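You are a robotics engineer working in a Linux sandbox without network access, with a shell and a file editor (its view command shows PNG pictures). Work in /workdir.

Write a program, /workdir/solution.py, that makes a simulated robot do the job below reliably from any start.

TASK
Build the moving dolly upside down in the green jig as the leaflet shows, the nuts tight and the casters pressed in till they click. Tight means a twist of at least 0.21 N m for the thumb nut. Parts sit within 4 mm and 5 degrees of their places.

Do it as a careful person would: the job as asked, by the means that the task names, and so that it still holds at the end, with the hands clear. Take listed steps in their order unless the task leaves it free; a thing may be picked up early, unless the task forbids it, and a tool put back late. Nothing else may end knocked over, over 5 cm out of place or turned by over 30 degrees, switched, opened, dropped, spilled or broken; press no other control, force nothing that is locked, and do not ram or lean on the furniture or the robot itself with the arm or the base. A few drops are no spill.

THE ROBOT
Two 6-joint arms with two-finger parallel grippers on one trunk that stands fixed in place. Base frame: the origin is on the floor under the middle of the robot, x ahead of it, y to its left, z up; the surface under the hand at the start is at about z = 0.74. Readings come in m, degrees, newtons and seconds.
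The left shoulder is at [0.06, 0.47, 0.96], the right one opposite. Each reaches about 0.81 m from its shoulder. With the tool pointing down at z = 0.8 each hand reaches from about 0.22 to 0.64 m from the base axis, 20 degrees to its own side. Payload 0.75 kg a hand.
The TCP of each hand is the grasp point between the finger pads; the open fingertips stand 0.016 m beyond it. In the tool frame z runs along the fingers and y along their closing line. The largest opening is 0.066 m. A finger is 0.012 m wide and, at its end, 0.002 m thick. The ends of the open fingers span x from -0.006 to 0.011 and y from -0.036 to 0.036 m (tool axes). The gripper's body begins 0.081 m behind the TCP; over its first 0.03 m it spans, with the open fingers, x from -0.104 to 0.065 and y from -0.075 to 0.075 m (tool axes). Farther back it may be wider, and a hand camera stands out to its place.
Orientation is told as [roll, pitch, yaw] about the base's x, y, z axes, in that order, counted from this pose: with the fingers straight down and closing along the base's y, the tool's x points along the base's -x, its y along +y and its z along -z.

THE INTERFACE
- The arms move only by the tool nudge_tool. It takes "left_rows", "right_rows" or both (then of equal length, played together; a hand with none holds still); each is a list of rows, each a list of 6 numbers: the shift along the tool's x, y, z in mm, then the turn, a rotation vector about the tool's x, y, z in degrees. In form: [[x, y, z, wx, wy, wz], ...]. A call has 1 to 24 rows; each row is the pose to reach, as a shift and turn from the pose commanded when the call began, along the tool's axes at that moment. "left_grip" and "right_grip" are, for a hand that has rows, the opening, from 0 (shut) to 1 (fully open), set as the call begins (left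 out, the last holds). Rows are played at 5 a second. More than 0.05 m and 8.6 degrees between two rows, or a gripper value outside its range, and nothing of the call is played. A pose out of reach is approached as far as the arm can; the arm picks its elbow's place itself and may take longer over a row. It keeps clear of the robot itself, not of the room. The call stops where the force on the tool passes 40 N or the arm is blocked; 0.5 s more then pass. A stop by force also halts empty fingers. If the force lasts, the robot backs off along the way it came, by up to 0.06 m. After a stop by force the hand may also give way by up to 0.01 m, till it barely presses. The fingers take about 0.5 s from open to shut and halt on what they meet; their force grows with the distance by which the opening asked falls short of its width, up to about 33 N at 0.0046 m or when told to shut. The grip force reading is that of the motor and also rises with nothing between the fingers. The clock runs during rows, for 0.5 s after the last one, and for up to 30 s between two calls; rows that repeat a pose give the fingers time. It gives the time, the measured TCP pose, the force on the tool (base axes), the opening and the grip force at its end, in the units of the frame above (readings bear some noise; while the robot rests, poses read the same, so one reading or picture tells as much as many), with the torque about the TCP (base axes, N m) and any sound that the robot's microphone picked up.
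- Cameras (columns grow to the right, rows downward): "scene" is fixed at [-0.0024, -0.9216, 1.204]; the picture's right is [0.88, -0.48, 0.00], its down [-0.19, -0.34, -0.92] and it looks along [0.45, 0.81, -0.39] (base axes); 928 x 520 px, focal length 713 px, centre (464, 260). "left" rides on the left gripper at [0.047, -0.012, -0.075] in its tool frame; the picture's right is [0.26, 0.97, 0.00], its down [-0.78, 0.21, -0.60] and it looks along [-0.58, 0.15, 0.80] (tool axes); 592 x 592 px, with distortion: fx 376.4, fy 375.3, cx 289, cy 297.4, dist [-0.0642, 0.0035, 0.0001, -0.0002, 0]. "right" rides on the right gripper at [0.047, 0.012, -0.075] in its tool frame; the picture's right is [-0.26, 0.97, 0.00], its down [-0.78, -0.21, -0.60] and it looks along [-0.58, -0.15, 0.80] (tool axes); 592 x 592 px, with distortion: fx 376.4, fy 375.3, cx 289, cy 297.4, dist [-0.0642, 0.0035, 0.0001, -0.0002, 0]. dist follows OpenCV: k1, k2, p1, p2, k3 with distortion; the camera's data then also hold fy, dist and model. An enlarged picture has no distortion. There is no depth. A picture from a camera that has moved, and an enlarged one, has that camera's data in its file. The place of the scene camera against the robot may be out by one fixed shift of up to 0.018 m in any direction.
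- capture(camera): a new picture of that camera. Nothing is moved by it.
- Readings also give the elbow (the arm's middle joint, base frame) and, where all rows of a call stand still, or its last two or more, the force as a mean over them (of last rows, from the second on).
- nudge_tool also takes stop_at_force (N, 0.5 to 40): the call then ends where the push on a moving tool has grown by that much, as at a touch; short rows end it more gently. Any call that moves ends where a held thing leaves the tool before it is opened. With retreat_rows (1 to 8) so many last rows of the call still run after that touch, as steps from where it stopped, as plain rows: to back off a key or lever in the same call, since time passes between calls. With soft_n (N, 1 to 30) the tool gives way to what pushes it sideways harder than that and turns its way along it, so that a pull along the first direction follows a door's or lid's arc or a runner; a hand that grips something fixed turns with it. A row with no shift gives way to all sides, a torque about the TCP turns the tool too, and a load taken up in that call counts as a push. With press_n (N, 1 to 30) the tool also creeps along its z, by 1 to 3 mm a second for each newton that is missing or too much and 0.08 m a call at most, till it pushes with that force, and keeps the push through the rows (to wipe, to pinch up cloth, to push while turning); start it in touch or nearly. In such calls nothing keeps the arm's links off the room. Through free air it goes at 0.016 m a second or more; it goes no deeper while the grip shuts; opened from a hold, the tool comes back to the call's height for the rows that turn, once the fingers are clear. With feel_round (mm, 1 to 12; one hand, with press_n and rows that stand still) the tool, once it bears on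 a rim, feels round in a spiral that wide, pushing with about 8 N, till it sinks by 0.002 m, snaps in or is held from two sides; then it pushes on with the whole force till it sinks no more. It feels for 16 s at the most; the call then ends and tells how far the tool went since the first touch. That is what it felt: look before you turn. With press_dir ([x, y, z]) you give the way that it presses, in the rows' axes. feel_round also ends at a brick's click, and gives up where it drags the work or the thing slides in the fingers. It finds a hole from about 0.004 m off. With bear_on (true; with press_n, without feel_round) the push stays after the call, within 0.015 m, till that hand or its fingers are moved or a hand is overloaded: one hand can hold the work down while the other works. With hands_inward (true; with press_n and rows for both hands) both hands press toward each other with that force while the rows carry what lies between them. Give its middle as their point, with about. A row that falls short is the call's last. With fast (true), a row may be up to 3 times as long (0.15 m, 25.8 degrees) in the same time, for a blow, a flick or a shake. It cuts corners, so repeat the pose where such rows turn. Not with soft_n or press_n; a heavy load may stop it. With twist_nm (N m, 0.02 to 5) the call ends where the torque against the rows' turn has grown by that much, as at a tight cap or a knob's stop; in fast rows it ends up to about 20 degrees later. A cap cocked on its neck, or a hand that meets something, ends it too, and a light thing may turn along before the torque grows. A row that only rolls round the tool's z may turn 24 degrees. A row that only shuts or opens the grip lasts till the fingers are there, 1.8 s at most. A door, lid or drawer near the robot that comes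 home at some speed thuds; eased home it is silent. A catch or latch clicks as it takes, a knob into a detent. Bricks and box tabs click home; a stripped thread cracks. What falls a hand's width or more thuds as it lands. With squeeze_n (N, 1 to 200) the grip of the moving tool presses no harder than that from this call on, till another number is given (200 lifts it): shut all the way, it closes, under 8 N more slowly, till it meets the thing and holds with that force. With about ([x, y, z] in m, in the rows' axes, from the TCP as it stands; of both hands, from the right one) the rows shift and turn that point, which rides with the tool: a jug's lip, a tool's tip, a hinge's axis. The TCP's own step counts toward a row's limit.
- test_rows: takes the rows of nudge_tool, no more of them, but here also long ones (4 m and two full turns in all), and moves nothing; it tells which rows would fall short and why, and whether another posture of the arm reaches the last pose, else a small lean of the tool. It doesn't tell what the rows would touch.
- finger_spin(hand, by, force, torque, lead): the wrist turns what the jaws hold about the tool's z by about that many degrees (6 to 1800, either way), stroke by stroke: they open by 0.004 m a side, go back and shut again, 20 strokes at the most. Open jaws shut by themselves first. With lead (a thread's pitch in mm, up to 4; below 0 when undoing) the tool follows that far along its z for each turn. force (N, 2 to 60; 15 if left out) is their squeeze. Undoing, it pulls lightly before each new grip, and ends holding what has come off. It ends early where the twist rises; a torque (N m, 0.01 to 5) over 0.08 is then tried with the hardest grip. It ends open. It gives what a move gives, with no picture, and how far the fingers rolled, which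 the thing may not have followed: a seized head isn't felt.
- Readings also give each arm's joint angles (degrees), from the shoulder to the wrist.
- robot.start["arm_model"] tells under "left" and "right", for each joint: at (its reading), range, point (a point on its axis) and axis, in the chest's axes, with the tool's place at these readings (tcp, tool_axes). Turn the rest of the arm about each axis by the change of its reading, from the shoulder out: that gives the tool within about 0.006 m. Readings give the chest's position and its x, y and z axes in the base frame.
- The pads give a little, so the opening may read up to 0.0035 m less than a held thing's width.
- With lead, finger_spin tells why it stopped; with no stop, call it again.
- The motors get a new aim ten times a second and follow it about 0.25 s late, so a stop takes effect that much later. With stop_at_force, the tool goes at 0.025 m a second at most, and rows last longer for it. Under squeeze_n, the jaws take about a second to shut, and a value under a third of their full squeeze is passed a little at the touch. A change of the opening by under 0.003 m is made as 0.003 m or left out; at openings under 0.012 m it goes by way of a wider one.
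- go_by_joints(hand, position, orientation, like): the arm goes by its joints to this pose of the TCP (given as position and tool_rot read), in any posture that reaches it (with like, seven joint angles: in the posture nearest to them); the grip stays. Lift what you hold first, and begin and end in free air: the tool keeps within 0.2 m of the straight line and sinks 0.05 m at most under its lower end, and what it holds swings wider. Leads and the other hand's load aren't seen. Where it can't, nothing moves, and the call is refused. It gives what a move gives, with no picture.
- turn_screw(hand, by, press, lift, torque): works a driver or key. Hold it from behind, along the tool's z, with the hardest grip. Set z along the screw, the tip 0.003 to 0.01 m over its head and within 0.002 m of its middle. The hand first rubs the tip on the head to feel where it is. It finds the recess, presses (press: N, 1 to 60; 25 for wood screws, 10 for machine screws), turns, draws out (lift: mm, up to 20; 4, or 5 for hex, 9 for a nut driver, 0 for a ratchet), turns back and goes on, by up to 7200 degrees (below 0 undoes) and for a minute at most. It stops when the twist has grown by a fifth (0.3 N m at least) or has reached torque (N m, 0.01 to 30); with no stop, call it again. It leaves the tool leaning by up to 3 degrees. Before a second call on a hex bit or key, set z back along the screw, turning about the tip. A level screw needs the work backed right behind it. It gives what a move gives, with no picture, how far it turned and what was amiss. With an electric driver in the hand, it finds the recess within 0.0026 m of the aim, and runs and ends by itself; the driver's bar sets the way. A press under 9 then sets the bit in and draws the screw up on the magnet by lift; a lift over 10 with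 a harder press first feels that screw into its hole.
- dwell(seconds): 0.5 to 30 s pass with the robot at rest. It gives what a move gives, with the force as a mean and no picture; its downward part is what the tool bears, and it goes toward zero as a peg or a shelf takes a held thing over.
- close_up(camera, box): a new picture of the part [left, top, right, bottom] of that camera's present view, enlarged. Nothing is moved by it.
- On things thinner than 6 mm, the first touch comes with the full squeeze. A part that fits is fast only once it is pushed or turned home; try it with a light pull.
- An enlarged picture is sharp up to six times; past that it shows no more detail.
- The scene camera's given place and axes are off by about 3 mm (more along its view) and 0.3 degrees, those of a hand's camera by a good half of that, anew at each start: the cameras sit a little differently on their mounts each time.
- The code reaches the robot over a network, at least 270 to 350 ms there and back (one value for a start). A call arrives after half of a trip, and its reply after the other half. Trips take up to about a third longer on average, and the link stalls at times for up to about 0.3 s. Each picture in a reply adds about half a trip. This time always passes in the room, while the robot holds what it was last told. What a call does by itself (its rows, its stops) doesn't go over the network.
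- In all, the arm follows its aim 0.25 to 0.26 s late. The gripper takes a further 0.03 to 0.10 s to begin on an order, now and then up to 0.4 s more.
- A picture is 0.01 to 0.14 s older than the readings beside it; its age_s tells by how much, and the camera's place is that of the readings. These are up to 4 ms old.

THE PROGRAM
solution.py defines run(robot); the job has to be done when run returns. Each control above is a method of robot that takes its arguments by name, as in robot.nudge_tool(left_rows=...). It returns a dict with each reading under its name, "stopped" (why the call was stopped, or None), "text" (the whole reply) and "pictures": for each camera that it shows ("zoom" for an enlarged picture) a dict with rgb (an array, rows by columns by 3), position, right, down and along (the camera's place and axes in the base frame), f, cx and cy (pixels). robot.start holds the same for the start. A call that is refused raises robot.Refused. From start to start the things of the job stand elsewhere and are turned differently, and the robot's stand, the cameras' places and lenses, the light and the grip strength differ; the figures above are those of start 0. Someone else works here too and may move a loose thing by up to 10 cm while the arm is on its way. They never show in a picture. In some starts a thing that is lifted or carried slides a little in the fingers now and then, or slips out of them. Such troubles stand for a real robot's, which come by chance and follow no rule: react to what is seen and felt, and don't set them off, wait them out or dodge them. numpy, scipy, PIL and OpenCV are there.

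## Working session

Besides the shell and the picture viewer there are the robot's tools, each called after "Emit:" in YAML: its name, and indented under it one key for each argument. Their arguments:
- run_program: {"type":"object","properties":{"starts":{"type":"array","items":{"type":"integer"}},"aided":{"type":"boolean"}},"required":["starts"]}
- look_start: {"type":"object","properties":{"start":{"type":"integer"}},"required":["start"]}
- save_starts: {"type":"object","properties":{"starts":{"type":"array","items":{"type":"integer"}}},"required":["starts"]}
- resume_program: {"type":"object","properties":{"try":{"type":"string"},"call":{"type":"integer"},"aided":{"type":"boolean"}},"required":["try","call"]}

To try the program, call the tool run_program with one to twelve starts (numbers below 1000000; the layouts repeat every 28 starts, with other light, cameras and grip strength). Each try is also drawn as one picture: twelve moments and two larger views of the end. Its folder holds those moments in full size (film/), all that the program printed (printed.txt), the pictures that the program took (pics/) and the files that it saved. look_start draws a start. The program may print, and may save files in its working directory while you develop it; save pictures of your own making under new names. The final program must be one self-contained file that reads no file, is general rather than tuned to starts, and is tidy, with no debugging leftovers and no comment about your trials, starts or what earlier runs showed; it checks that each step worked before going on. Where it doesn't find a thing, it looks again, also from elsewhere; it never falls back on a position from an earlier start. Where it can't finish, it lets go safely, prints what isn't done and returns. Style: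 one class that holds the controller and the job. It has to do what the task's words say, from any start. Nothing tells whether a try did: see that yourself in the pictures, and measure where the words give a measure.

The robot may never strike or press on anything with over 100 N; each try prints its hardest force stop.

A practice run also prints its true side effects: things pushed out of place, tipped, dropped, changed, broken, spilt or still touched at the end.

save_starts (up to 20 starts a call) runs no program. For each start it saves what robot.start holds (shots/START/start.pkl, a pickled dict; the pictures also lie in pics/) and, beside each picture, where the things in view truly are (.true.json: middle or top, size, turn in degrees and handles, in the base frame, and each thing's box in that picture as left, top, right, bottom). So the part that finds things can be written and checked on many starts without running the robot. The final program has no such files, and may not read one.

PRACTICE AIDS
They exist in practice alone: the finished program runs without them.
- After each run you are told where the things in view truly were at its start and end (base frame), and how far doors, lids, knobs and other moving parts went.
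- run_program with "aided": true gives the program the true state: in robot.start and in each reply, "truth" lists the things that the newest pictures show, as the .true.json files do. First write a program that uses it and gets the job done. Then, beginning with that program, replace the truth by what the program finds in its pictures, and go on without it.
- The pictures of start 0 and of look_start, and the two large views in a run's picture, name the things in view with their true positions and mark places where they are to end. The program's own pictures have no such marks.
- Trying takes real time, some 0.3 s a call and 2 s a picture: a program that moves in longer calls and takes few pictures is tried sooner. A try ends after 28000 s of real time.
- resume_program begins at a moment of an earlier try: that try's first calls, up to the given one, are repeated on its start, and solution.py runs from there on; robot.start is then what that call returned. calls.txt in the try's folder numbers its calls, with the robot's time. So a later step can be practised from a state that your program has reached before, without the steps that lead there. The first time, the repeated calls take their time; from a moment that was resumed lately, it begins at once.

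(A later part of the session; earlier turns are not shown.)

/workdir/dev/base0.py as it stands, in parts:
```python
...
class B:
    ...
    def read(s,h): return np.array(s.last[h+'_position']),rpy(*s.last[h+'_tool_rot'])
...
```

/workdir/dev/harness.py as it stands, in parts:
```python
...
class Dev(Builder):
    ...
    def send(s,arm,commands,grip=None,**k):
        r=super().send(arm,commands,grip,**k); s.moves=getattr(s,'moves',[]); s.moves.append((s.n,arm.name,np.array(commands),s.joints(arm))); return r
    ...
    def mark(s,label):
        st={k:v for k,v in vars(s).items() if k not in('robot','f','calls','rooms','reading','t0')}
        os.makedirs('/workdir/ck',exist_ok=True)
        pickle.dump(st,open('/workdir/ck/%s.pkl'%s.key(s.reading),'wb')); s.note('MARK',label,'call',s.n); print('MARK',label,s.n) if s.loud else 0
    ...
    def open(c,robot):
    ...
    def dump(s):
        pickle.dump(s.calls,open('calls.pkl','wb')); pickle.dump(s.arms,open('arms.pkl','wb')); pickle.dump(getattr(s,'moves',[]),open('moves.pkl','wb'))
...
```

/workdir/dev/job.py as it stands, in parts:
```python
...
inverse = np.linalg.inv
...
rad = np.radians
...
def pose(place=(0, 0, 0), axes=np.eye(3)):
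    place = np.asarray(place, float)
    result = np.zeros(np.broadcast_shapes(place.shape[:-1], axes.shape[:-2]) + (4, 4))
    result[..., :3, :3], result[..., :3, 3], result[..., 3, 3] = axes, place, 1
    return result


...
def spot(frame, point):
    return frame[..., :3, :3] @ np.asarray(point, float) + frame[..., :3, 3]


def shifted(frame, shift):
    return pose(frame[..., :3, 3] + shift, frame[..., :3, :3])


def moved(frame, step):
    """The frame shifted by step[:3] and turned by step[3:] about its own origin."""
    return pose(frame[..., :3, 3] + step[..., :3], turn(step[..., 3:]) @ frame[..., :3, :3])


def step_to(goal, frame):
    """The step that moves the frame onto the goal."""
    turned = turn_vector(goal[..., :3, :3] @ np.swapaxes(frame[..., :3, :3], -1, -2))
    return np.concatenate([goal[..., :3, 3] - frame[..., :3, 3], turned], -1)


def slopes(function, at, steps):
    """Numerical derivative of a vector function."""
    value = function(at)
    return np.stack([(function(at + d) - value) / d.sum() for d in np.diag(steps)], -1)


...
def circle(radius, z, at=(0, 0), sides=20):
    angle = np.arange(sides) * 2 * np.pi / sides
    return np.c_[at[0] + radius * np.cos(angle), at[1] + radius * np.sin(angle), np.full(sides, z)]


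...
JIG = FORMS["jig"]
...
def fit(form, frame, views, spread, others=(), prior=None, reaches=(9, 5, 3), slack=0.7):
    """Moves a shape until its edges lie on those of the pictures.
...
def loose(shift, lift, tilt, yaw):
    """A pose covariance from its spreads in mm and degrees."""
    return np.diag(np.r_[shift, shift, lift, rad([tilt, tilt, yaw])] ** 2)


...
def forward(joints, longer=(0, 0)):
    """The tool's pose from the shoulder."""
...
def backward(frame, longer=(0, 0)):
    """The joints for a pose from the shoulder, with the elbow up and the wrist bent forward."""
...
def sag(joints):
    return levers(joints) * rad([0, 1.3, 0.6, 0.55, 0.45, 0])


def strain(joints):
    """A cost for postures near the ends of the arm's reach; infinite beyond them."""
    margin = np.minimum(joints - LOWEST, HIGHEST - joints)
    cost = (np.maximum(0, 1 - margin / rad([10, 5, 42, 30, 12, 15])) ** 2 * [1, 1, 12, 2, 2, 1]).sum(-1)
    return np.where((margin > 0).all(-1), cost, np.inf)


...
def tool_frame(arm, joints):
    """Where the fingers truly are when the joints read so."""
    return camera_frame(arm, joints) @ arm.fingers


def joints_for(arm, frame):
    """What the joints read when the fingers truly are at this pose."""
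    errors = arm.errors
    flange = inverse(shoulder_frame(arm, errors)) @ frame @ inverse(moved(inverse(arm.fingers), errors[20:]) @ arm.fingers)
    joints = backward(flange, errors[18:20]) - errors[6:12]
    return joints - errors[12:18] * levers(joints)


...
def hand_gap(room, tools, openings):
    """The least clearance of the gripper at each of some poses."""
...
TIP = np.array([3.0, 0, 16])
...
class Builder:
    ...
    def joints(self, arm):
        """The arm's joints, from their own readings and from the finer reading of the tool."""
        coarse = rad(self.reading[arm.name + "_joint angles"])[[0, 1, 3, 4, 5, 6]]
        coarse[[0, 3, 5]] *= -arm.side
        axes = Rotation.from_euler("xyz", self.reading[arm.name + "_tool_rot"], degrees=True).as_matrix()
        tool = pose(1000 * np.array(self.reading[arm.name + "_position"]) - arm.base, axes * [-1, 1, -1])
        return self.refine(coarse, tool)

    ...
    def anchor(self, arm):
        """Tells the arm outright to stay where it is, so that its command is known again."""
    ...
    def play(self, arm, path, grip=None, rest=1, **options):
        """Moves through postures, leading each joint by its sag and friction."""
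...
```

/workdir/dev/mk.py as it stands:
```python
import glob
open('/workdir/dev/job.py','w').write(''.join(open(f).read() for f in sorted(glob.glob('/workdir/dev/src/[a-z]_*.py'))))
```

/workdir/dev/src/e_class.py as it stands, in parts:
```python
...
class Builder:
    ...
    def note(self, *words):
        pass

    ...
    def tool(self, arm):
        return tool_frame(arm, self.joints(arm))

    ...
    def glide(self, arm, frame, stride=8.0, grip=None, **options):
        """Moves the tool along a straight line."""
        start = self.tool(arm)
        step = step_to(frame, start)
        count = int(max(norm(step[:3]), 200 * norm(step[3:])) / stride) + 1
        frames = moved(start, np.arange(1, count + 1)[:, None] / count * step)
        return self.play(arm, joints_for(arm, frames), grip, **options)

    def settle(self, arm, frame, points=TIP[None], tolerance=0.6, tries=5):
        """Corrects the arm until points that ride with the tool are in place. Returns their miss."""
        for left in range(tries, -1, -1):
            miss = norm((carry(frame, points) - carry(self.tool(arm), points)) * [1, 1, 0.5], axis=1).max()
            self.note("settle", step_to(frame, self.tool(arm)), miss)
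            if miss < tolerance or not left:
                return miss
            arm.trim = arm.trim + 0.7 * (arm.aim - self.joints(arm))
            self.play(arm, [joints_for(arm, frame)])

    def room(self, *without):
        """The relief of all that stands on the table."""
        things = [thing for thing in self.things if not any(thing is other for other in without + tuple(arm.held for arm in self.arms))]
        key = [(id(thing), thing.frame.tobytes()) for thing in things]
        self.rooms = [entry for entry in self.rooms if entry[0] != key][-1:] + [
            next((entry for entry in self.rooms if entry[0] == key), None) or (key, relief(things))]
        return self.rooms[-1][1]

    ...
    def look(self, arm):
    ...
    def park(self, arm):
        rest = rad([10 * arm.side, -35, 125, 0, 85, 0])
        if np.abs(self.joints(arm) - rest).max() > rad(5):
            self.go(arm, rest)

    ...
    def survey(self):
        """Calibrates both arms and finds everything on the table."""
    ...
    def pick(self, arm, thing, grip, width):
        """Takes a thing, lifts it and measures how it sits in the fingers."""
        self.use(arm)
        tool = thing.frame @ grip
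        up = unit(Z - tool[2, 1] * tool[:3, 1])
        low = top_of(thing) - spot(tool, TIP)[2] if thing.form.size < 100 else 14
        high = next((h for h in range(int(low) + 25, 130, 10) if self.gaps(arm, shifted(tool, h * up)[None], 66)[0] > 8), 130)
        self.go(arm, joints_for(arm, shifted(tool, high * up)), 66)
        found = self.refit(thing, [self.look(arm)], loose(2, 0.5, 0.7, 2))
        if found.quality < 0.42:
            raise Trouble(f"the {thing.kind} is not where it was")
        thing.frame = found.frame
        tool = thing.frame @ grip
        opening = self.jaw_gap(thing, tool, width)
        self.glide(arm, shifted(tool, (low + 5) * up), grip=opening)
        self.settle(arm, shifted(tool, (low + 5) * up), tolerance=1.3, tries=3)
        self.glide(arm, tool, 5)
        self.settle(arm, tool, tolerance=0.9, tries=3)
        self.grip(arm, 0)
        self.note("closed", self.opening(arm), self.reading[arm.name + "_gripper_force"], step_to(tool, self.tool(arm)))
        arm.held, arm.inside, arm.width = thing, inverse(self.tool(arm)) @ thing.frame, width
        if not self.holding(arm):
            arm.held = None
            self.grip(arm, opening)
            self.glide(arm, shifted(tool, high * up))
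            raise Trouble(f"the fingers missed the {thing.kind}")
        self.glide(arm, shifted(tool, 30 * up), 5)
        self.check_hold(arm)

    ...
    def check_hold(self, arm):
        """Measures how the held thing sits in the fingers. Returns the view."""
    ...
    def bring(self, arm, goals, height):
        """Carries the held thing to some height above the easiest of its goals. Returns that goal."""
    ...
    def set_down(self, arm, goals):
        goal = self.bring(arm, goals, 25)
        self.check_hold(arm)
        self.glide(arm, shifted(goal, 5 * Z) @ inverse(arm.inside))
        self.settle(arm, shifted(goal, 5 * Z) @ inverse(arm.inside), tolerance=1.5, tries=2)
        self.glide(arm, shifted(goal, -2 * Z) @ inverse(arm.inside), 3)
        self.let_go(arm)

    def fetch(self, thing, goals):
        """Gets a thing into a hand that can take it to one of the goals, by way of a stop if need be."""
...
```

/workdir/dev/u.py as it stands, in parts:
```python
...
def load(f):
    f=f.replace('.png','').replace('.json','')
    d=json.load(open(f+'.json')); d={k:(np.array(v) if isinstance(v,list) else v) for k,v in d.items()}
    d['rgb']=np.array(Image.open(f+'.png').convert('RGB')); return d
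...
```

View /workdir/m.png

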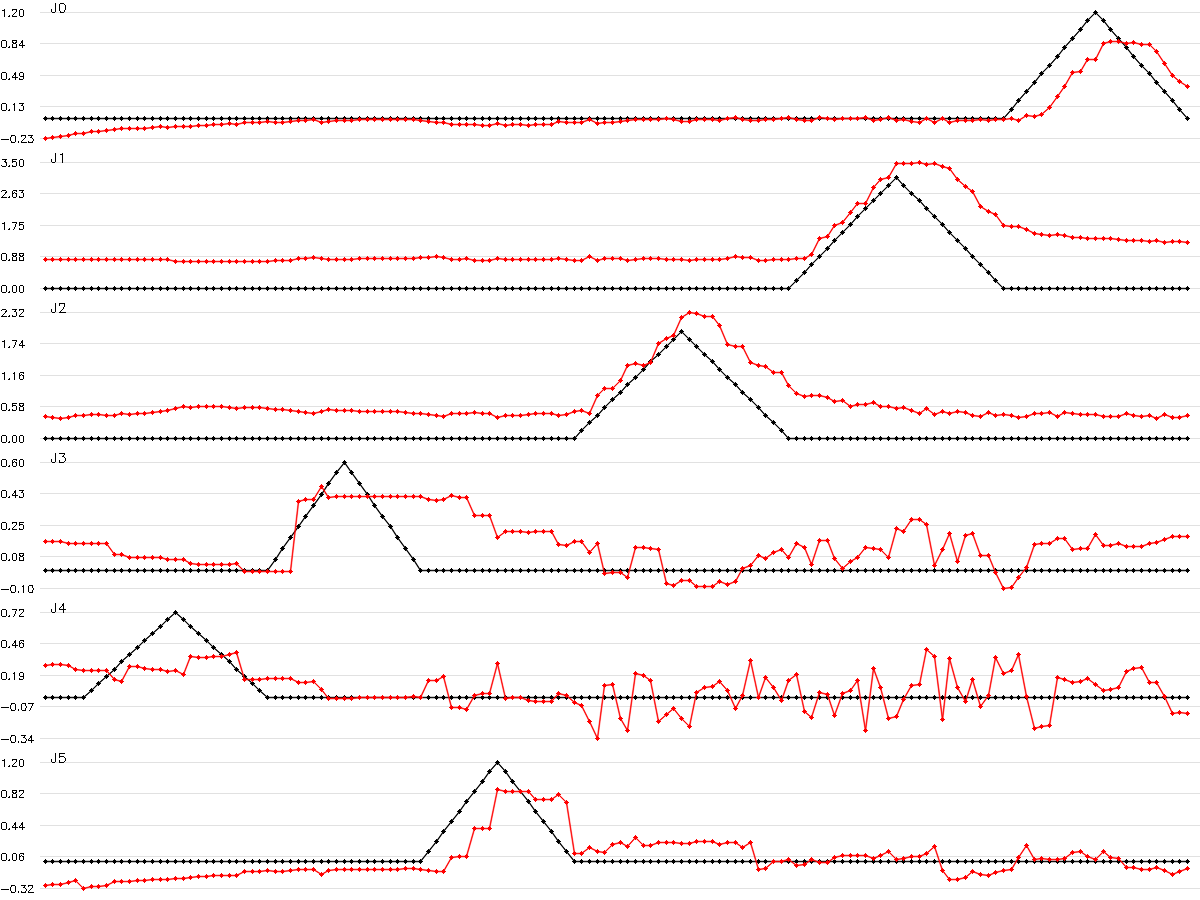

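```bash
cd /workdir; cat > dev/jit2.py <<'E'
import sys; sys.path.insert(0,'/workdir/dev')
from harness import *
run=sys.argv[1]
calls={c[0]:c for c in pickle.load(open(f'runs/{run}/calls.pkl','rb'))}; moves=pickle.load(open(f'runs/{run}/moves.pkl','rb'))
for n,name,cmd,q in moves:
    if int(sys.argv[2])<=n<=int(sys.argv[3]):
        r=calls[n][3]; w=np.r_[r[name+'_ft_force'],1000*np.array(r[name+'_ft_torque'])]
        J=slopes(lambda x:step_to(forward(x),forward(q)),q,[1e-5]*6)
        print(n,'cmd-q',np.degrees(cmd[-1]-q+sag(q)),'tau',-J.T@w/1000,w[:3],w[3:]/1000)
E
python3 dev/jit2.py 012_start1 73 104 | cut -c1-170; python3 - <<'E'
import sys; sys.path.insert(0,'dev')
import numpy as np,pickle
np.set_printoptions(precision=2,suppress=True,linewidth=200)
o=pickle.load(open('runs/014_start1/out.pkl','rb'))
for x in o[4:52:2]: print(x[0],x[1][3:5],x[2],x[3])
E
```

```text
73 cmd-q [ 0.15  0.34  0.58  0.08 -0.62 -0.01] tau [-0.3   0.76  0.53 -0.13 -0.   -0.08] [0.2 1.1 1.6] [-0.15  0.08 -0.07]
74 cmd-q [-0.3  -1.08  0.46  0.06 -0.31  0.25] tau [-0.05 -1.64  0.95 -0.09  1.33  0.04] [ 5.   3.8 -5.8] [0.12 0.02 0.03]
75 cmd-q [-0.3  -1.27 -0.3   0.06 -0.24 -0.4 ] tau [-0.5  -3.94 -2.26 -0.25 -0.08 -0.14] [-1.7  0.4 -8. ] [ 0.1  -0.07 -0.15]
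76 cmd-q [-0.29 -1.25 -0.28 -0.03 -0.12 -0.36] tau [-0.34 -2.88 -0.   -0.07  1.01 -0.05] [ 3.9  3.9 -7.7] [-0.13  0.04 -0.04]
77 cmd-q [-0.23  0.93  0.17 -0.22 -0.22 -0.17] tau [-0.15  2.45 -0.27 -0.35 -1.14 -0.03] [-4.5 -2.9  7.1] [ 0.23  0.22 -0.03]
79 cmd-q [ 0.27 -1.39  0.42 -0.06 -0.21  0.22] tau [ 0.15 -1.48  2.84 -0.    2.66  0.08] [10.4  7.2 -7.9] [ 0.13 -0.04  0.07]
80 cmd-q [ 0.32 -1.2  -0.39  0.13  0.13  0.12] tau [ 0.39 -2.26  0.93  0.23  1.44  0.07] [ 6.7  3.8 -7.2] [-0.09  0.06  0.08]
81 cmd-q [ 0.33  0.16 -0.47  0.21  0.05 -0.46] tau [ 0.47 -1.23 -1.79  0.11 -0.89 -0.05] [-2.7 -3.1 -0.9] [-0.01  0.12 -0.05]
82 cmd-q [ 0.33  0.28 -0.5   0.27  0.06 -0.54] tau [ 0.41 -1.24 -1.73  0.08 -0.84 -0.08] [-2.6 -2.8 -1. ] [-0.03  0.11 -0.08]
83 cmd-q [ 0.34  0.41 -0.49 -0.06 -0.19  0.08] tau [-0.31 -1.9  -4.42 -0.03 -2.39 -0.07] [-10.5  -6.9   0.3] [ 0.04 -0.11 -0.08]
84 cmd-q [ 0.32  0.14 -0.2   0.05 -0.41  0.24] tau [ 0.29 -1.72 -4.08  0.21 -2.39  0.03] [-8.6 -7.3  0.8] [-0.07  0.13  0.04]
85 cmd-q [ 0.31 -1.23  0.71  0.35 -0.27 -0.41] tau [ 0.36 -1.01  3.29  0.    2.83 -0.07] [11.1  7.6 -7.2] [ 0.06 -0.11 -0.08]
86 cmd-q [ 0.32  0.98  0.51  0.21 -0.54 -0.1 ] tau [ 0.16  4.87  2.18 -0.19 -0.35 -0.01] [-0.4 -0.7 10.7] [0.05 0.27 0.  ]
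88 cmd-q [ 0.36 -1.26  0.58 -0.07 -0.31  0.23] tau [ 0.57 -1.14  3.21  0.07  2.59  0.05] [11.9  7.3 -7. ] [-0.01  0.25  0.06]
89 cmd-q [ 0.27 -1.33  0.5   0.11 -0.27 -0.37] tau [ 0.14 -1.62  1.95 -0.09  1.92 -0.04] [ 8.2  5.9 -6.8] [ 0.    0.14 -0.04]
90 cmd-q [-0.22 -1.41 -0.09  0.11 -0.42 -0.29] tau [ 0.21 -3.98 -2.18  0.14 -0.01 -0.06] [-0.4 -0.7 -8.2] [ 0.01 -0.12 -0.06]
91 cmd-q [-0.3  -1.37  0.6  -0.04 -0.17 -0.24] tau [-0.18 -0.89  3.69 -0.29  2.88 -0.09] [11.7  9.5 -7. ] [ 0.01  0.16 -0.08]
92 cmd-q [-0.27 -1.33  0.53 -0.12 -0.1   0.48] tau [-0.33 -2.19  1.66 -0.07  2.03  0.04] [ 7.5  6.4 -8.2] [ 0.01 -0.07  0.04]
93 cmd-q [-0.25  0.74  0.39 -0.05 -0.3   0.4 ] tau [-0.37  3.84  1.33 -0.13 -0.57  0.19] [-1.8 -0.9  9. ] [0.04 0.23 0.2 ]
95 cmd-q [ 0.22 -1.56  0.53 -0.03 -0.16  0.13] tau [ 0.56 -1.04  3.26  0.22  2.67  0.08] [11.7  7.1 -7. ] [-0.05  0.05  0.08]
96 cmd-q [ 0.25 -1.45 -0.27 -0.14  0.09  0.15] tau [ 0.31 -3.09 -0.19  0.13  0.92 -0.06] [ 4.5  2.7 -8. ] [-0.13  0.07 -0.05]
97 cmd-q [ 0.21 -0.18 -0.26 -0.04 -0.14  0.25] tau [ 0.09 -2.2  -3.58  0.24 -1.7   0.07] [-6.9 -5.6 -1.5] [-0.03 -0.1   0.07]
98 cmd-q [ 0.19 -0.11 -0.18  0.17 -0.36 -0.45] tau [ 0.18 -1.99 -3.8   0.17 -1.92 -0.04] [-7.9 -6.3 -0.7] [-0.01 -0.12 -0.04]
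99 cmd-q [ 0.14 -0.05  0.17  0.15  0.19 -0.6 ] tau [ 0.83  0.64  1.99  0.21  1.09 -0.05] [ 5.9  2.4 -0.6] [-0.1   0.12 -0.04]
100 cmd-q [-0.33  0.01 -0.32  0.15 -0.23 -0.4 ] tau [-0.45 -2.   -3.88 -0.05 -2.12 -0.05] [-8.6 -5.2 -0.3] [-0.13  0.06 -0.04]
101 cmd-q [-0.36  0.06  0.55  0.13 -0.17  0.25] tau [-0.18  0.74  1.42 -0.04  0.65  0.04] [3.  2.6 0.4] [-0.09  0.1   0.05]
102 cmd-q [-0.35  0.73  0.48  0.13 -0.53  0.2 ] tau [-0.07  4.66  3.28 -0.16  0.52  0.13] [2.9 2.  8.7] [0.07 0.27 0.14]
104 cmd-q [ 0.18 -1.36  0.37 -0.01  0.01  0.06] tau [ 0.67 -0.95  3.69  0.17  2.9   0.08] [13.   7.8 -7.2] [0.   0.15 0.08]
tiny [0. 0.] [-0.17  0.8   0.41  0.15  0.24 -0.23] [-0.2, -1.5, -0.2]
J4 [0.   0.06] [-0.15  0.79  0.42  0.15  0.23 -0.3 ] [0.8, -0.6, -0.4]
J4 [0.   0.18] [-0.14  0.8   0.41  0.15  0.23 -0.29] [-0.9, -1.0, 0.1]
J4 [0.  0.3] [-0.12  0.8   0.44  0.09  0.14 -0.24] [5.3, 2.4, 1.6]
J4 [0.   0.42] [-0.12  0.79  0.45  0.07  0.26 -0.23] [1.3, 0.6, 0.3]
J4 [0.   0.54] [-0.11  0.79  0.47  0.07  0.24 -0.22] [1.9, -0.1, 1.0]
J4 [0.   0.66] [-0.11  0.78  0.51  0.06  0.22 -0.21] [6.0, 4.1, 1.2]
J4 [0.   0.66] [-0.09  0.73  0.59  0.06  0.2  -0.2 ] [4.8, 3.9, 1.2]
J4 [0.   0.54] [-0.08  0.74  0.57  0.03  0.34 -0.18] [1.4, -0.6, -1.1]
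J4 [0.   0.42] [-0.08  0.73  0.58  0.03  0.35 -0.17] [-3.2, -2.7, -0.2]
J4 [0.  0.3] [-0.07  0.74  0.56  0.03  0.36 -0.16] [-0.9, -1.4, -0.4]
J4 [0.   0.18] [-0.05  0.74  0.55 -0.01  0.15 -0.12] [-0.7, -1.4, 0.9]
J4 [0.   0.06] [-0.05  0.74  0.55 -0.01  0.15 -0.12] [-0.3, -0.6, 1.4]
J3 [0.06 0.  ] [-0.05  0.76  0.52 -0.01  0.16 -0.12] [-0.3, 0.0, -0.4]
J3 [0.18 0.  ] [-0.04  0.77  0.51 -0.01  0.16 -0.11] [-2.2, -2.7, -0.1]
J3 [0.3 0. ] [-0.02  0.82  0.47  0.39  0.13 -0.09] [-0.5, -1.4, 0.2]
J3 [0.42 0.  ] [-0.05  0.81  0.48  0.47  0.07 -0.15] [-1.9, -1.5, 0.3]
J3 [0.54 0.  ] [-0.03  0.8   0.51  0.41 -0.01 -0.1 ] [1.2, 0.4, 0.9]
J3 [0.54 0.  ] [-0.03  0.8   0.51  0.41 -0.01 -0.1 ] [0.9, 0.4, -0.2]
J3 [0.42 0.  ] [-0.02  0.81  0.49  0.41 -0.   -0.09] [-0.1, -0.4, 0.1]
J3 [0.3 0. ] [-0.02  0.81  0.49  0.41 -0.   -0.09] [-0.6, -0.3, 0.6]
J3 [0.18 0.  ] [-0.02  0.81  0.49  0.41 -0.   -0.09] [-1.2, 0.3, 0.5]
J3 [0.06 0.  ] [-0.01  0.83  0.45  0.41  0.01 -0.09] [-1.6, -1.1, 0.3]
J5 [0. 0.] [-0.04  0.85  0.43  0.39  0.15 -0.11] [-1.2, -1.3, -0.6]
```

```bash
cd /workdir; cat > solution.py <<'E'
import sys; sys.path.insert(0,'/workdir/dev')
from harness import *
def run(robot):
    b,resumed=Dev.open(robot); a=b.right
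    b.anchor(a)
    q=rad([37,15,100,-6,62,38]); out=[]
    b.play(a,np.linspace(b.joints(a),q,12)[1:])
    base=a.sent.copy(); T=forward(base); rng=np.random.default_rng(1)
    for tag in ('plain','roll','big','slow','tilt','diag','rest'):
        for k in range(12):
            G=moved(T,np.r_[rng.normal(0,1,3),rng.normal(0,.005,3)])
            up=lambda h,r=(0,0,0),o=(0,0):backward(moved(G,np.r_[o,h,rad(r)]))
            rows={'plain':[up(8),up(8),up(4),up(0),up(0)],'roll':[up(8),up(8),up(4),up(0,(0,0,4)),up(0),up(0)],'big':[up(20),up(20),up(20),up(0),up(0)],
                  'slow':[up(8),up(8),up(4),up(2),up(1),up(.5),up(.2),up(0),up(0)],'tilt':[up(8),up(8),up(4),up(0,(1.5,-1.5,0)),up(0),up(0)],
                  'diag':[up(8,o=(0,-10)),up(8,o=(0,-10)),up(4,o=(0,-5)),up(0),up(0)],'rest':[up(8),up(8),up(4)]+[up(0)]*8}[tag]
            b.send(a,rows); out.append((tag,np.degrees(b.joints(a)-rows[-1]),step_to(forward(b.joints(a)),G)))
    pickle.dump(out,open('out.pkl','wb')); b.dump()
E
```

```text
(no output)
```

Emit:
run_program:
  starts: [1]

```text
start 1: the program ran to its end; ended at 188 s after 86 calls; force stops 0; side effects: none; picture: runs/015_start1/film.png
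truly, at the start (base frame, m): middle slat middle [0.625, -0.126, 0.759], turned -3.0 degrees; carpeted rail middle [0.379, -0.32, 0.767], turned -90.0 degrees; long board middle [0.495, 0.145, 0.749], turned 1.0 degrees; carpeted rail middle [0.514, 0.36, 0.767], turned 51.0 degrees; long board middle [0.473, 0.223, 0.749], turned 2.0 degrees; washer middle [0.36, -0.493, 0.757], turned -90.0 degrees; washer middle [0.42, -0.493, 0.757], turned -90.0 degrees; washer middle [0.48, -0.493, 0.757], turned -90.0 degrees; washer middle [0.524, -0.495, 0.753], turned -90.0 degrees; thumb nut middle [0.63, -0.283, 0.747], turned -17.0 degrees; caster middle [0.545, -0.293, 0.755], turned -92.0 degrees; thumb nut middle [0.429, -0.443, 0.747], turned 120.0 degrees; caster middle [0.284, -0.465, 0.755], turned -34.0 degrees; thumb nut middle [0.62, -0.494, 0.747], turned 113.0 degrees; caster middle [0.622, -0.389, 0.755], turned -4.0 degrees; thumb nut middle [0.533, -0.454, 0.747], turned 163.0 degrees
truly, at the end (base frame, m): middle slat middle [0.625, -0.126, 0.759], turned -3.0 degrees; carpeted rail middle [0.379, -0.32, 0.767], turned -90.0 degrees; long board middle [0.495, 0.145, 0.749], turned 1.0 degrees; carpeted rail middle [0.514, 0.36, 0.767], turned 51.0 degrees; long board middle [0.473, 0.223, 0.749], turned 2.0 degrees; washer middle [0.36, -0.493, 0.757], turned -90.0 degrees; washer middle [0.42, -0.493, 0.757], turned -90.0 degrees; washer middle [0.48, -0.493, 0.757], turned -90.0 degrees; washer middle [0.524, -0.495, 0.753], turned -90.0 degrees; thumb nut middle [0.63, -0.283, 0.747], turned -17.0 degrees; caster middle [0.545, -0.293, 0.755], turned -92.0 degrees; thumb nut middle [0.429, -0.443, 0.747], turned 120.0 degrees; caster middle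 [0.284, -0.465, 0.755], turned -34.0 degrees; thumb nut middle [0.62, -0.494, 0.747], turned 113.0 degrees; caster middle [0.622, -0.389, 0.755], turned -4.0 degrees; thumb nut middle [0.533, -0.454, 0.747], turned 163.0 degrees
```

```bash
cd /workdir; python3 - <<'E'
import numpy as np,pickle
np.set_printoptions(precision=2,suppress=True,linewidth=200)
o=pickle.load(open('runs/015_start1/out.pkl','rb'))
for tag in dict.fromkeys(x[0] for x in o):
    R=np.array([x[1] for x in o if x[0]==tag])[1:]; P=np.array([x[2][:3] for x in o if x[0]==tag])[1:]; P=P@np.array([[.8,-.6,0],[.6,.8,0],[0,0,1]])
    print(tag,'mean',R.mean(0),'std',R.std(0),'tcp',P.mean(0),P.std(0))
E
```

```text
plain mean [-0.12  0.71  0.22  0.06  0.15 -0.12] std [0.15 0.27 0.22 0.15 0.16 0.21] tcp [-2.39 -0.77 -6.37] [0.94 1.11 1.52]
roll mean [-0.06  0.7   0.4   0.14 -0.03 -0.43] std [0.18 0.23 0.19 0.13 0.2  0.16] tcp [-2.78 -0.03 -7.18] [1.   1.29 1.72]
big mean [-0.02  0.38 -0.04  0.17  0.16 -0.28] std [0.17 0.22 0.3  0.13 0.27 0.21] tcp [-0.7   0.31 -2.69] [0.99 1.11 0.68]
slow mean [-0.05  0.64  0.15  0.16  0.24 -0.09] std [0.14 0.21 0.15 0.11 0.2  0.19] tcp [-2.24  0.07 -5.56] [0.8  0.75 1.21]
tilt mean [ 0.04  0.46  0.97  0.06 -0.01  0.04] std [0.15 0.15 0.12 0.1  0.15 0.13] tcp [-5.82  0.42 -8.25] [0.35 1.19 1.22]
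diag mean [-0.31  0.31  0.8   0.12  0.16 -0.31] std [0.05 0.11 0.19 0.09 0.14 0.11] tcp [-5.39 -1.94 -6.34] [1.08 0.38 1.  ]
rest mean [-0.15  0.7   0.11  0.07  0.29 -0.05] std [0.12 0.14 0.12 0.19 0.12 0.19] tcp [-2.25 -0.95 -5.83] [0.49 0.5  0.82]
```

```bash
cd /workdir
python3 - <<'E'
import re
p='dev/src/e_class.py'; s=open(p).read()
a=s.index('    def settle('); b=s.index('    def room(')
s=s[:a]+'''    def ramp(self, arm, tool, pivot, opening, up=Z):
        """A way down to a pose on which the hand also swings a little about a point.

        The swing keeps all large joints sliding, so that their friction cannot deflect that point.
        Returns the postures as a function of heights and of a step to the side.
        """
        def frames(swings, heights, aside):
            return moved(moved(pose(pivot), aside), np.concatenate(np.broadcast_arrays(
                heights[:, None] * up, np.clip(heights, 0, 20)[:, None] * swings), -1)) @ pose(-pivot) @ tool

        swings = rad(0.22) * circle(1, 0, sides=12)
        start, end = (frames(swings, np.array([height]), np.zeros(6)) for height in (18.0, 0.0))
        change = np.abs(joints_for(arm, start) - joints_for(arm, end))[:, :3] / rad([0.9, 1.8, 1.8])
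        cost = strain(joints_for(arm, start)) / 4 - 3 * np.minimum(change, 1.3).min(1) - np.minimum(hand_gap(self.room(), start, opening), 4)
        return lambda heights, aside=np.zeros(6): joints_for(arm, frames(swings[cost.argmin()], np.array(heights, float), aside))

    def follow(self, arm, path, gain=0.8, **options):
        """Plays a path that ends in free air and learns how far the arm falls short."""
        self.play(arm, path, **options)
        self.note("follow", step_to(self.tool(arm), tool_frame(arm, path[-1])))
        arm.trim = arm.trim + gain * (path[-1] - self.joints(arm))

'''+s[b:]
s=s.replace('''        self.glide(arm, shifted(tool, (low + 5) * up), grip=opening)
        self.settle(arm, shifted(tool, (low + 5) * up), tolerance=1.3, tries=3)
        self.glide(arm, tool, 5)
        self.settle(arm, tool, tolerance=0.9, tries=3)
''','''        way = self.ramp(arm, tool, spot(tool, TIP), opening, up)
        self.follow(arm, way(np.linspace(high, low + 6, 5)[1:]), grip=opening)
        self.follow(arm, way(np.linspace(low + 6, 7, 4)[1:]))
        self.follow(arm, way([4, 1.5, 0]))
''')
s=s.replace('''        self.glide(arm, shifted(goal, 5 * Z) @ inverse(arm.inside))
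        self.settle(arm, shifted(goal, 5 * Z) @ inverse(arm.inside), tolerance=1.5, tries=2)
        self.glide(arm, shifted(goal, -2 * Z) @ inverse(arm.inside), 3)
''','''        way = self.ramp(arm, goal @ inverse(arm.inside), goal[:3, 3], arm.width)
        self.follow(arm, way([20, 14, 8]))
        self.play(arm, way([5, 2, 0, -2]))
''')
open(p,'w').write(s)
E
python3 dev/mk.py
cat > solution.py <<'E'
import sys; sys.path.insert(0,'/workdir/dev')
from harness import *
def run(robot):
    b,resumed=Dev.open(robot); out=[]
    try:
        if not resumed:
            b.survey(); b.park(b.left); b.mark('survey')
        of=lambda k:[t for t in b.things if t.kind==k]
        rails=sorted(of('rail'),key=lambda t:t.frame[1,3])
        thing=rails[0]; goal=pose([0,-100,12]); depth=7
        arm=b.fetch(thing,goal[None])
        g=b.bring(arm,goal[None],depth+22)
        b.check_hold(arm)
        entry=shifted(g,depth*Z)
        way=b.ramp(arm,entry@inverse(arm.inside),entry[:3,3],56)
        b.follow(arm,way([22,18,14,11]))
        for dx,dy in [(0,0),(0,0),(1,0),(2,0),(3,0),(-1,0),(-2,0),(1,1),(1,2),(1,-1),(1,-2),(0,1),(0,-1),(2,1),(2,-1),(0,0),(1,0),(1,0),(0.5,0),(0.5,-.5)]:
            s=np.r_[dx,dy,0,0,0,0]
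            b.follow(arm,way([6,12,12,9,6.5,5],s),.5)
            h=step_to(b.tool(arm)@arm.inside,g)
            b.play(arm,way([3,1,-1,-3,-5,-6],s))
            m=step_to(b.tool(arm)@arm.inside,g)
            v=b.look(arm); tool=v.frame@arm.fingers
            f=fit(thing.form,tool@arm.inside,[v],loose(2,2,3,2),reaches=(14,9,5,3),slack=0)
            j=fit(JIG,np.eye(4),[v],loose(2,1,.3,.3),[SimpleNamespace(form=thing.form,frame=f.frame)],slack=0)
            b.note('TAP',dx,dy,'hover',h,'low',m,'seen',step_to(f.frame,g),'jig',step_to(j.frame,np.eye(4)),j.quality,j.count)
    except Trouble as e: b.note('TROUBLE',e); print(e)
    finally: b.dump()
E
```

```text
(no output)
```

Emit:
resume_program:
  try: "012_start1"
  call: 63

```text
start 1: the program ran to its end; ended at 263 s after 71 calls; force stops 0; side effects: dolly rail0 is still touched; picture: runs/016_start1/film.png
truly, at the start (base frame, m): middle slat middle [0.625, -0.126, 0.759], turned -3.0 degrees; carpeted rail middle [0.379, -0.32, 0.767], turned -90.0 degrees; long board middle [0.495, 0.145, 0.749], turned 1.0 degrees; carpeted rail middle [0.514, 0.36, 0.767], turned 51.0 degrees; long board middle [0.473, 0.223, 0.749], turned 2.0 degrees; washer middle [0.36, -0.493, 0.757], turned -90.0 degrees; washer middle [0.42, -0.493, 0.757], turned -90.0 degrees; washer middle [0.48, -0.493, 0.757], turned -90.0 degrees; washer middle [0.524, -0.495, 0.753], turned -90.0 degrees; thumb nut middle [0.63, -0.283, 0.747], turned -17.0 degrees; caster middle [0.545, -0.293, 0.755], turned -92.0 degrees; thumb nut middle [0.429, -0.443, 0.747], turned 120.0 degrees; caster middle [0.284, -0.465, 0.755], turned -34.0 degrees; thumb nut middle [0.62, -0.494, 0.747], turned 113.0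 degrees; caster middle [0.622, -0.389, 0.755], turned -4.0 degrees; thumb nut middle [0.533, -0.454, 0.747], turned 163.0 degrees
truly, at the end (base frame, m): middle slat middle [0.625, -0.126, 0.759], turned -3.0 degrees; carpeted rail middle [0.446, -0.177, 0.781], turned -91.0 degrees; long board middle [0.495, 0.145, 0.749], turned 1.0 degrees; carpeted rail middle [0.514, 0.36, 0.767], turned 51.0 degrees; long board middle [0.473, 0.223, 0.749], turned 2.0 degrees; washer middle [0.36, -0.493, 0.757], turned -90.0 degrees; washer middle [0.42, -0.493, 0.757], turned -90.0 degrees; washer middle [0.48, -0.493, 0.757], turned -90.0 degrees; washer middle [0.524, -0.495, 0.753], turned -90.0 degrees; thumb nut middle [0.63, -0.283, 0.747], turned -17.0 degrees; caster middle [0.545, -0.293, 0.755], turned -92.0 degrees; thumb nut middle [0.429, -0.443, 0.747], turned 120.0 degrees; caster middle [0.284, -0.465, 0.755], turned -34.0 degrees; thumb nut middle [0.62, -0.494, 0.747], turned 113.0 degrees; caster middle [0.622, -0.389, 0.755], turned -4.0 degrees; thumb nut middle [0.533, -0.454, 0.747], turned 163.0 degrees
```

```bash
cd /workdir; head -14 runs/016_start1/log.txt | cut -c1-150; grep TAP runs/016_start1/log.txt | cut -c19-220
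```

```text
  63  143.0 c0 resumed /workdir/ck/143.0_0.25_-0.50.pkl 1.53
  63  143.0 c0 plans [0.01  inf]
  63  143.0 c0 fetch rail right <3.0 0.0 23.0 | 180.0 0.0 180.0> <0.0 -100.0 12.0 | 0.0 0.0 0.0>
  65  146.6 c0 refit rail 0.71 333 <-66.2 -242.0 -0.3 | -0.2 -0.1 0.3> [1.0 0.6 0.0 | 0.11 -0.10 0.09]
  66  149.1 c1 follow [-1.1 -0.1 -1.4 | -0.19 0.44 0.02]
  67  150.7 c1 follow [0.3 -1.7 0.2 | 0.21 0.04 -0.01]
  68  152.4 c1 follow [-0.1 0.6 -0.4 | -0.08 -0.11 -0.30]
  69  153.8 c1 closed 55.50 32.60 [-0.1 -0.6 0.4 | 0.09 0.11 0.20]
  71  156.2 c1 held rail 55.50 0.70 406 <-67.4 -240.8 28.8 | -0.1 0.1 0.9> [0.2 0.7 0.2 | 0.16 -0.15 -0.00]
  71  156.2 c1 bring 0.03 <0.0 -100.0 12.0 | 0.0 0.0 0.0>
  73  159.4 c1 held rail 55.50 0.67 407 <-2.6 -100.2 38.4 | -0.8 0.2 -0.0> [-0.0 -0.2 -0.4 | -0.62 -0.18 0.07]
  74  161.9 c1 follow [-0.4 -1.0 -1.9 | -0.18 0.46 -0.35]
  75  164.1 c1 follow [-0.6 0.1 -1.4 | -0.03 -0.08 0.21]
  77  166.3 c1 TAP 0 0 hover [-0.6 0.0 10.6 | 1.07 -0.08 0.21] low [0.8 -0.3 0.8 | 0.20 -0.09 -0.04] seen [0.9 0.1 0.9 | 0.44 -0.03 -0.06] jig [0.3 -0
 0 0 hover [-0.6 0.0 10.6 | 1.07 -0.08 0.21] low [0.8 -0.3 0.8 | 0.20 -0.09 -0.04] seen [0.9 0.1 0.9 | 0.44 -0.03 -0.06] jig [0.3 -0.4 -0.1 | 0.10 0.08 -0.06] 0.63 151
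 0 0 hover [-1.2 -0.0 11.5 | 1.05 0.21 -0.01] low [1.1 0.2 1.5 | 0.11 -0.22 0.15] seen [1.4 0.4 1.5 | 0.22 -0.66 0.06] jig [0.5 -0.1 -0.1 | 0.01 0.14 -0.06] 0.64 146
 1 0 hover [1.2 -0.8 12.1 | 1.15 0.02 -0.01] low [1.2 -0.2 1.1 | 0.02 -0.11 0.16] seen [1.7 0.0 1.0 | 0.24 -0.51 0.06] jig [0.8 -0.3 -0.2 | 0.07 0.11 -0.09] 0.65 144
 2 0 hover [1.6 -1.4 11.4 | 0.96 0.02 -0.11] low [3.3 0.2 4.1 | 0.10 -0.31 0.13] seen [4.3 0.3 4.4 | 0.02 -2.30 0.04] jig [0.6 -0.2 -0.1 | -0.05 0.13 -0.06] 0.62 127
 3 0 hover [3.3 0.6 11.7 | 1.16 -0.28 0.09] low [4.3 0.5 7.7 | 0.29 -0.22 -0.20] seen [4.8 0.5 8.0 | 0.31 -0.31 -0.41] jig [0.4 -0.3 -0.1 | -0.02 0.12 -0.05] 0.68 124
 -1 0 hover [-0.5 -0.2 12.4 | 1.09 -0.08 -0.09] low [-0.0 -0.3 4.2 | 0.11 -0.11 0.05] seen [-0.0 -0.1 3.5 | 0.27 1.55 -0.26] jig [0.5 -0.4 -0.1 | 0.02 0.15 -0.08] 0.61 147
 -2 0 hover [-1.4 -0.1 12.4 | 1.27 -0.07 0.10] low [-2.1 0.6 5.0 | 0.12 0.17 -0.06] seen [-2.1 1.0 5.1 | 0.15 2.54 -0.37] jig [0.4 0.0 -0.0 | 0.03 0.14 -0.07] 0.65 144
 1 1 hover [0.5 0.5 12.2 | 1.16 0.12 -0.12] low [1.4 0.3 5.0 | -0.12 0.08 0.31] seen [1.6 0.5 5.1 | 0.03 2.60 -0.11] jig [0.2 -0.1 0.1 | 0.04 0.16 -0.12] 0.64 140
 1 2 hover [0.7 1.3 11.4 | 0.87 0.09 -0.02] low [1.5 2.0 7.7 | 0.19 0.07 0.09] seen [1.7 2.1 7.8 | 0.41 -0.13 -0.33] jig [0.3 -0.1 0.0 | 0.02 0.09 -0.04] 0.63 124
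 1 -1 hover [1.1 -0.7 11.8 | 1.16 -0.08 0.19] low [1.3 -0.4 2.2 | -0.11 0.09 0.04] seen [1.3 -0.2 2.4 | 0.15 -0.14 -0.34] jig [0.5 -0.0 0.0 | -0.09 0.14 -0.08] 0.63 157
 1 -2 hover [0.8 -1.7 12.7 | 1.05 0.22 -0.02] low [1.9 -1.4 4.8 | 0.09 -0.32 0.04] seen [2.6 -1.1 5.4 | -0.17 -2.93 -0.38] jig [0.2 0.1 0.1 | -0.01 0.16 -0.07] 0.64 144
 0 1 hover [-0.4 1.6 11.5 | 1.18 -0.27 0.31] low [1.2 1.6 7.5 | 0.29 -0.20 0.02] seen [1.5 1.6 8.0 | 0.29 -0.13 -0.33] jig [0.8 -0.3 -0.1 | -0.05 0.11 -0.05] 0.64 125
 0 -1 hover [0.0 -1.0 13.0 | 1.07 0.01 -0.11] low [1.2 -0.2 0.9 | 0.01 -0.21 0.16] seen [1.6 -0.1 1.2 | 0.06 -0.32 -0.24] jig [0.7 -0.6 -0.2 | 0.14 0.09 -0.09] 0.60 151
 2 1 hover [2.4 0.7 10.5 | 0.96 -0.00 -0.11] low [2.8 0.5 7.7 | 0.10 -0.24 -0.09] seen [3.2 0.6 8.1 | 0.10 -0.22 -0.47] jig [0.5 -0.3 -0.1 | 0.04 0.11 -0.07] 0.66 126
 2 -1 hover [2.8 -1.7 12.7 | 1.16 -0.09 -0.12] low [3.4 -0.3 3.9 | 0.21 -0.31 0.04] seen [3.7 -0.2 4.4 | 0.00 -2.26 -0.40] jig [0.2 -0.2 -0.0 | 0.04 0.15 -0.07] 0.67 137
 0 0 hover [0.1 0.1 11.2 | 1.26 0.02 -0.01] low [1.3 0.4 4.7 | 0.11 -0.23 -0.16] seen [1.0 0.6 5.2 | 0.25 2.48 -0.59] jig [0.6 -0.4 -0.2 | 0.06 0.08 -0.09] 0.63 142
 1 0 hover [0.3 -0.3 12.4 | 1.04 0.02 0.28] low [1.3 0.1 4.6 | 0.10 -0.12 -0.07] seen [1.0 0.4 5.1 | 0.20 2.48 -0.51] jig [0.7 -0.3 -0.2 | 0.08 0.09 -0.13] 0.63 143
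 1 0 hover [0.4 -0.2 11.9 | 1.08 -0.00 -0.21] low [1.6 0.4 4.7 | -0.01 -0.12 -0.07] seen [1.6 0.5 5.1 | 0.08 2.54 -0.56] jig [0.7 -0.5 -0.2 | 0.11 0.08 -0.05] 0.63 140
 0.50 0 hover [0.5 0.3 13.0 | 1.26 0.02 -0.02] low [0.5 -0.2 1.2 | -0.08 -0.12 0.16] seen [0.6 0.1 1.5 | -0.13 0.57 -0.24] jig [0.4 -0.1 0.1 | 0.04 0.16 -0.07] 0.62 151
 0.50 -0.50 hover [0.9 -0.3 11.7 | 1.15 0.01 0.19] low [1.2 -0.5 1.2 | -0.17 -0.41 -0.02] seen [1.2 -0.3 1.5 | -0.23 -0.02 -0.46] jig [0.4 -0.2 -0.1 | 0.01 0.16 -0.10] 0.63 156
```

```bash
cd /workdir; cat > solution.py <<'E'
import sys; sys.path.insert(0,'/workdir/dev')
from harness import *
def run(robot):
    b,resumed=Dev.open(robot); out=[]
    try:
        of=lambda k:[t for t in b.things if t.kind==k]
        rails=sorted(of('rail'),key=lambda t:t.frame[1,3])
        thing=rails[0]; goal=pose([0,-100,12]); depth=7
        arm=b.fetch(thing,goal[None])
        g=b.bring(arm,goal[None],depth+22)
        b.check_hold(arm)
        entry=shifted(g,depth*Z)
        way=b.ramp(arm,entry@inverse(arm.inside),entry[:3,3],56)
        b.follow(arm,way([22,18,14,11]))
        for press in (5,8):
          for dx,dy,yaw in [(3.5,0,0),(-2,0,0),(1,2,0),(1,-2.5,0),(3,2,0),(-2,-2,0),(1,0,1.2),(-1.5,1.5,-.8)]:
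            s=np.r_[dx,dy,0,0,0,rad(yaw)]
            b.follow(arm,way([6,12,12,9,6.5,5],s),.5)
            b.play(arm,way([3,1,-1,-3,-5],s))
            log=['%d %.1f %.1f %.1f'%(press,dx,dy,yaw),step_to(b.tool(arm)@arm.inside,g)[:3]]
            for R in (3,4.5,6):
                z=step_to(b.tool(arm)@arm.inside,g)[2]
                if z<1: break
                k=np.arange(1,21); r=R*np.minimum(1,np.minimum(k,20-k)/2)
                steps=s+np.c_[r*np.cos(k*.7),r*np.sin(k*.7),0*k,0*k,0*k,rad(r/4)*np.sin(k*1.1)]
                b.play(arm,np.array([way([z-depth-press],x)[0] for x in steps]))
                log+=[R,step_to(b.tool(arm)@arm.inside,g)[:3]]
            v=b.look(arm); tool=v.frame@arm.fingers
            f=fit(thing.form,tool@arm.inside,[v],loose(2,2,3,2),reaches=(14,9,5,3),slack=0)
            b.note('TAP',*log,'seen',step_to(f.frame,g))
    except Trouble as e: b.note('TROUBLE',e); print(e)
    finally: b.dump()
E
```

```text
(no output)
```

Emit:
resume_program:
  try: "012_start1"
  call: 63

```text
start 1: the program ran to its end; ended at 391 s after 89 calls; force stops 0; side effects: dolly rail0 is still touched; picture: runs/017_start1/film.png
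truly, at the start (base frame, m): middle slat middle [0.625, -0.126, 0.759], turned -3.0 degrees; carpeted rail middle [0.379, -0.32, 0.767], turned -90.0 degrees; long board middle [0.495, 0.145, 0.749], turned 1.0 degrees; carpeted rail middle [0.514, 0.36, 0.767], turned 51.0 degrees; long board middle [0.473, 0.223, 0.749], turned 2.0 degrees; washer middle [0.36, -0.493, 0.757], turned -90.0 degrees; washer middle [0.42, -0.493, 0.757], turned -90.0 degrees; washer middle [0.48, -0.493, 0.757], turned -90.0 degrees; washer middle [0.524, -0.495, 0.753], turned -90.0 degrees; thumb nut middle [0.63, -0.283, 0.747], turned -17.0 degrees; caster middle [0.545, -0.293, 0.755], turned -92.0 degrees; thumb nut middle [0.429, -0.443, 0.747], turned 120.0 degrees; caster middle [0.284, -0.465, 0.755], turned -34.0 degrees; thumb nut middle [0.62, -0.494, 0.747], turned 113.0 degrees; caster middle [0.622, -0.389, 0.755], turned -4.0 degrees; thumb nut middle [0.533, -0.454, 0.747], turned 163.0 degrees
truly, at the end (base frame, m): middle slat middle [0.625, -0.126, 0.759], turned -3.0 degrees; carpeted rail middle [0.443, -0.176, 0.784], turned -91.0 degrees; long board middle [0.495, 0.145, 0.749], turned 1.0 degrees; carpeted rail middle [0.514, 0.36, 0.767], turned 51.0 degrees; long board middle [0.473, 0.223, 0.749], turned 2.0 degrees; washer middle [0.36, -0.493, 0.757], turned -90.0 degrees; washer middle [0.42, -0.493, 0.757], turned -90.0 degrees; washer middle [0.48, -0.493, 0.757], turned -90.0 degrees; washer middle [0.524, -0.495, 0.753], turned -90.0 degrees; thumb nut middle [0.63, -0.283, 0.747], turned -17.0 degrees; caster middle [0.545, -0.293, 0.755], turned -92.0 degrees; thumb nut middle [0.429, -0.443, 0.747], turned 120.0 degrees; caster middle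 [0.284, -0.465, 0.755], turned -34.0 degrees; thumb nut middle [0.62, -0.494, 0.747], turned 113.0 degrees; caster middle [0.622, -0.389, 0.755], turned -4.0 degrees; thumb nut middle [0.533, -0.454, 0.747], turned 163.0 degrees
```

```bash
cd /workdir; grep TAP runs/017_start1/log.txt | cut -c19-220
```

```text
 5 3.5 0.0 0.0 [ 3.76 -0.56  4.3 ] 3 [5.27 0.35 4.25] 4.50 [6.08 0.35 3.76] 6 [7.3  0.31 3.47] seen [6.5 0.4 4.4 | 0.44 -2.31 0.05]
 5 -2.0 0.0 0.0 [-0.82 -0.65  3.54] 3 [0.88 0.39 0.58] seen [-0.1 0.3 1.7 | 0.51 0.62 0.01]
 5 1.0 2.0 0.0 [1.09 0.92 5.55] 3 [ 2.46  0.32 -0.19] seen [1.8 0.3 1.2 | 0.12 0.28 0.03]
 5 1.0 -2.5 0.0 [ 2.71 -1.11  4.49] 3 [ 2.24 -1.27 -1.11] seen [1.0 -0.7 0.4 | 0.17 -0.09 -0.24]
 5 3.0 2.0 0.0 [4.21 3.02 6.65] 3 [5.63 3.41 6.78] 4.50 [6.83 4.64 6.86] 6 [2.91 1.07 4.94] seen [1.6 1.4 6.3 | 0.59 1.04 -0.84]
 5 -2.0 -2.0 0.0 [-1.57 -1.74  6.36] 3 [-0.35 -0.44  2.36] 4.50 [ 0.78 -1.08 -1.53] seen [-0.4 -1.0 0.7 | 0.48 -0.10 -0.25]
 5 1.0 0.0 1.2 [2.24 0.87 5.35] 3 [3.49 1.05 3.28] 4.50 [5.69 1.54 3.16] 6 [ 2.8  -0.59 -1.93] seen [1.6 0.0 0.2 | 0.10 -0.09 0.48]
 5 -1.5 1.5 -0.8 [-1.02  1.04  3.32] 3 [2.24 1.57 2.97] 4.50 [1.93 1.55 2.73] 6 [3.24 1.25 2.37] seen [1.6 1.7 5.1 | 1.06 2.30 -1.21]
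 8 3.5 0.0 0.0 [2.97 0.78 2.94] 3 [3.79 0.74 1.87] 4.50 [4.11 0.85 1.04] 6 [ 4.26 -0.1  -3.81] seen [1.9 0.2 0.3 | 0.31 -0.07 -0.22]
 8 -2.0 0.0 0.0 [-1.79  0.06  3.05] 3 [2.27 1.28 0.64] seen [-0.3 1.6 5.2 | 1.09 2.39 -0.87]
 8 1.0 2.0 0.0 [2.79 3.93 4.49] 3 [4.86 5.89 2.75] 4.50 [4.91 5.78 2.47] 6 [4.75 3.17 1.86] seen [2.1 3.3 7.3 | 1.79 -0.07 -0.69]
 8 1.0 -2.5 0.0 [ 0.76 -2.08  3.54] 3 [ 3.07 -0.88 -5.12] seen [0.3 -0.5 0.7 | 0.84 -0.07 0.11]
 8 3.0 2.0 0.0 [3.48 2.14 2.36] 3 [4.9  4.06 1.46] 4.50 [5.19 4.45 0.76] seen [2.1 4.7 7.0 | 1.97 -0.08 -0.53]
 8 -2.0 -2.0 0.0 [-1.24 -2.53  2.76] 3 [ 0.28 -0.51 -1.94] seen [-2.9 -0.4 4.7 | 1.31 2.10 -0.48]
 8 1.0 0.0 1.2 [2.41 0.47 4.15] 3 [ 3.58 -0.67 -4.01] seen [-3.5 -0.5 2.0 | 0.32 -0.91 0.67]
 8 -1.5 1.5 -0.8 [-1.23  1.27  2.44] 3 [ 1.51  1.79 -1.92] seen [-2.0 1.9 5.3 | 1.25 2.37 -1.29]
```

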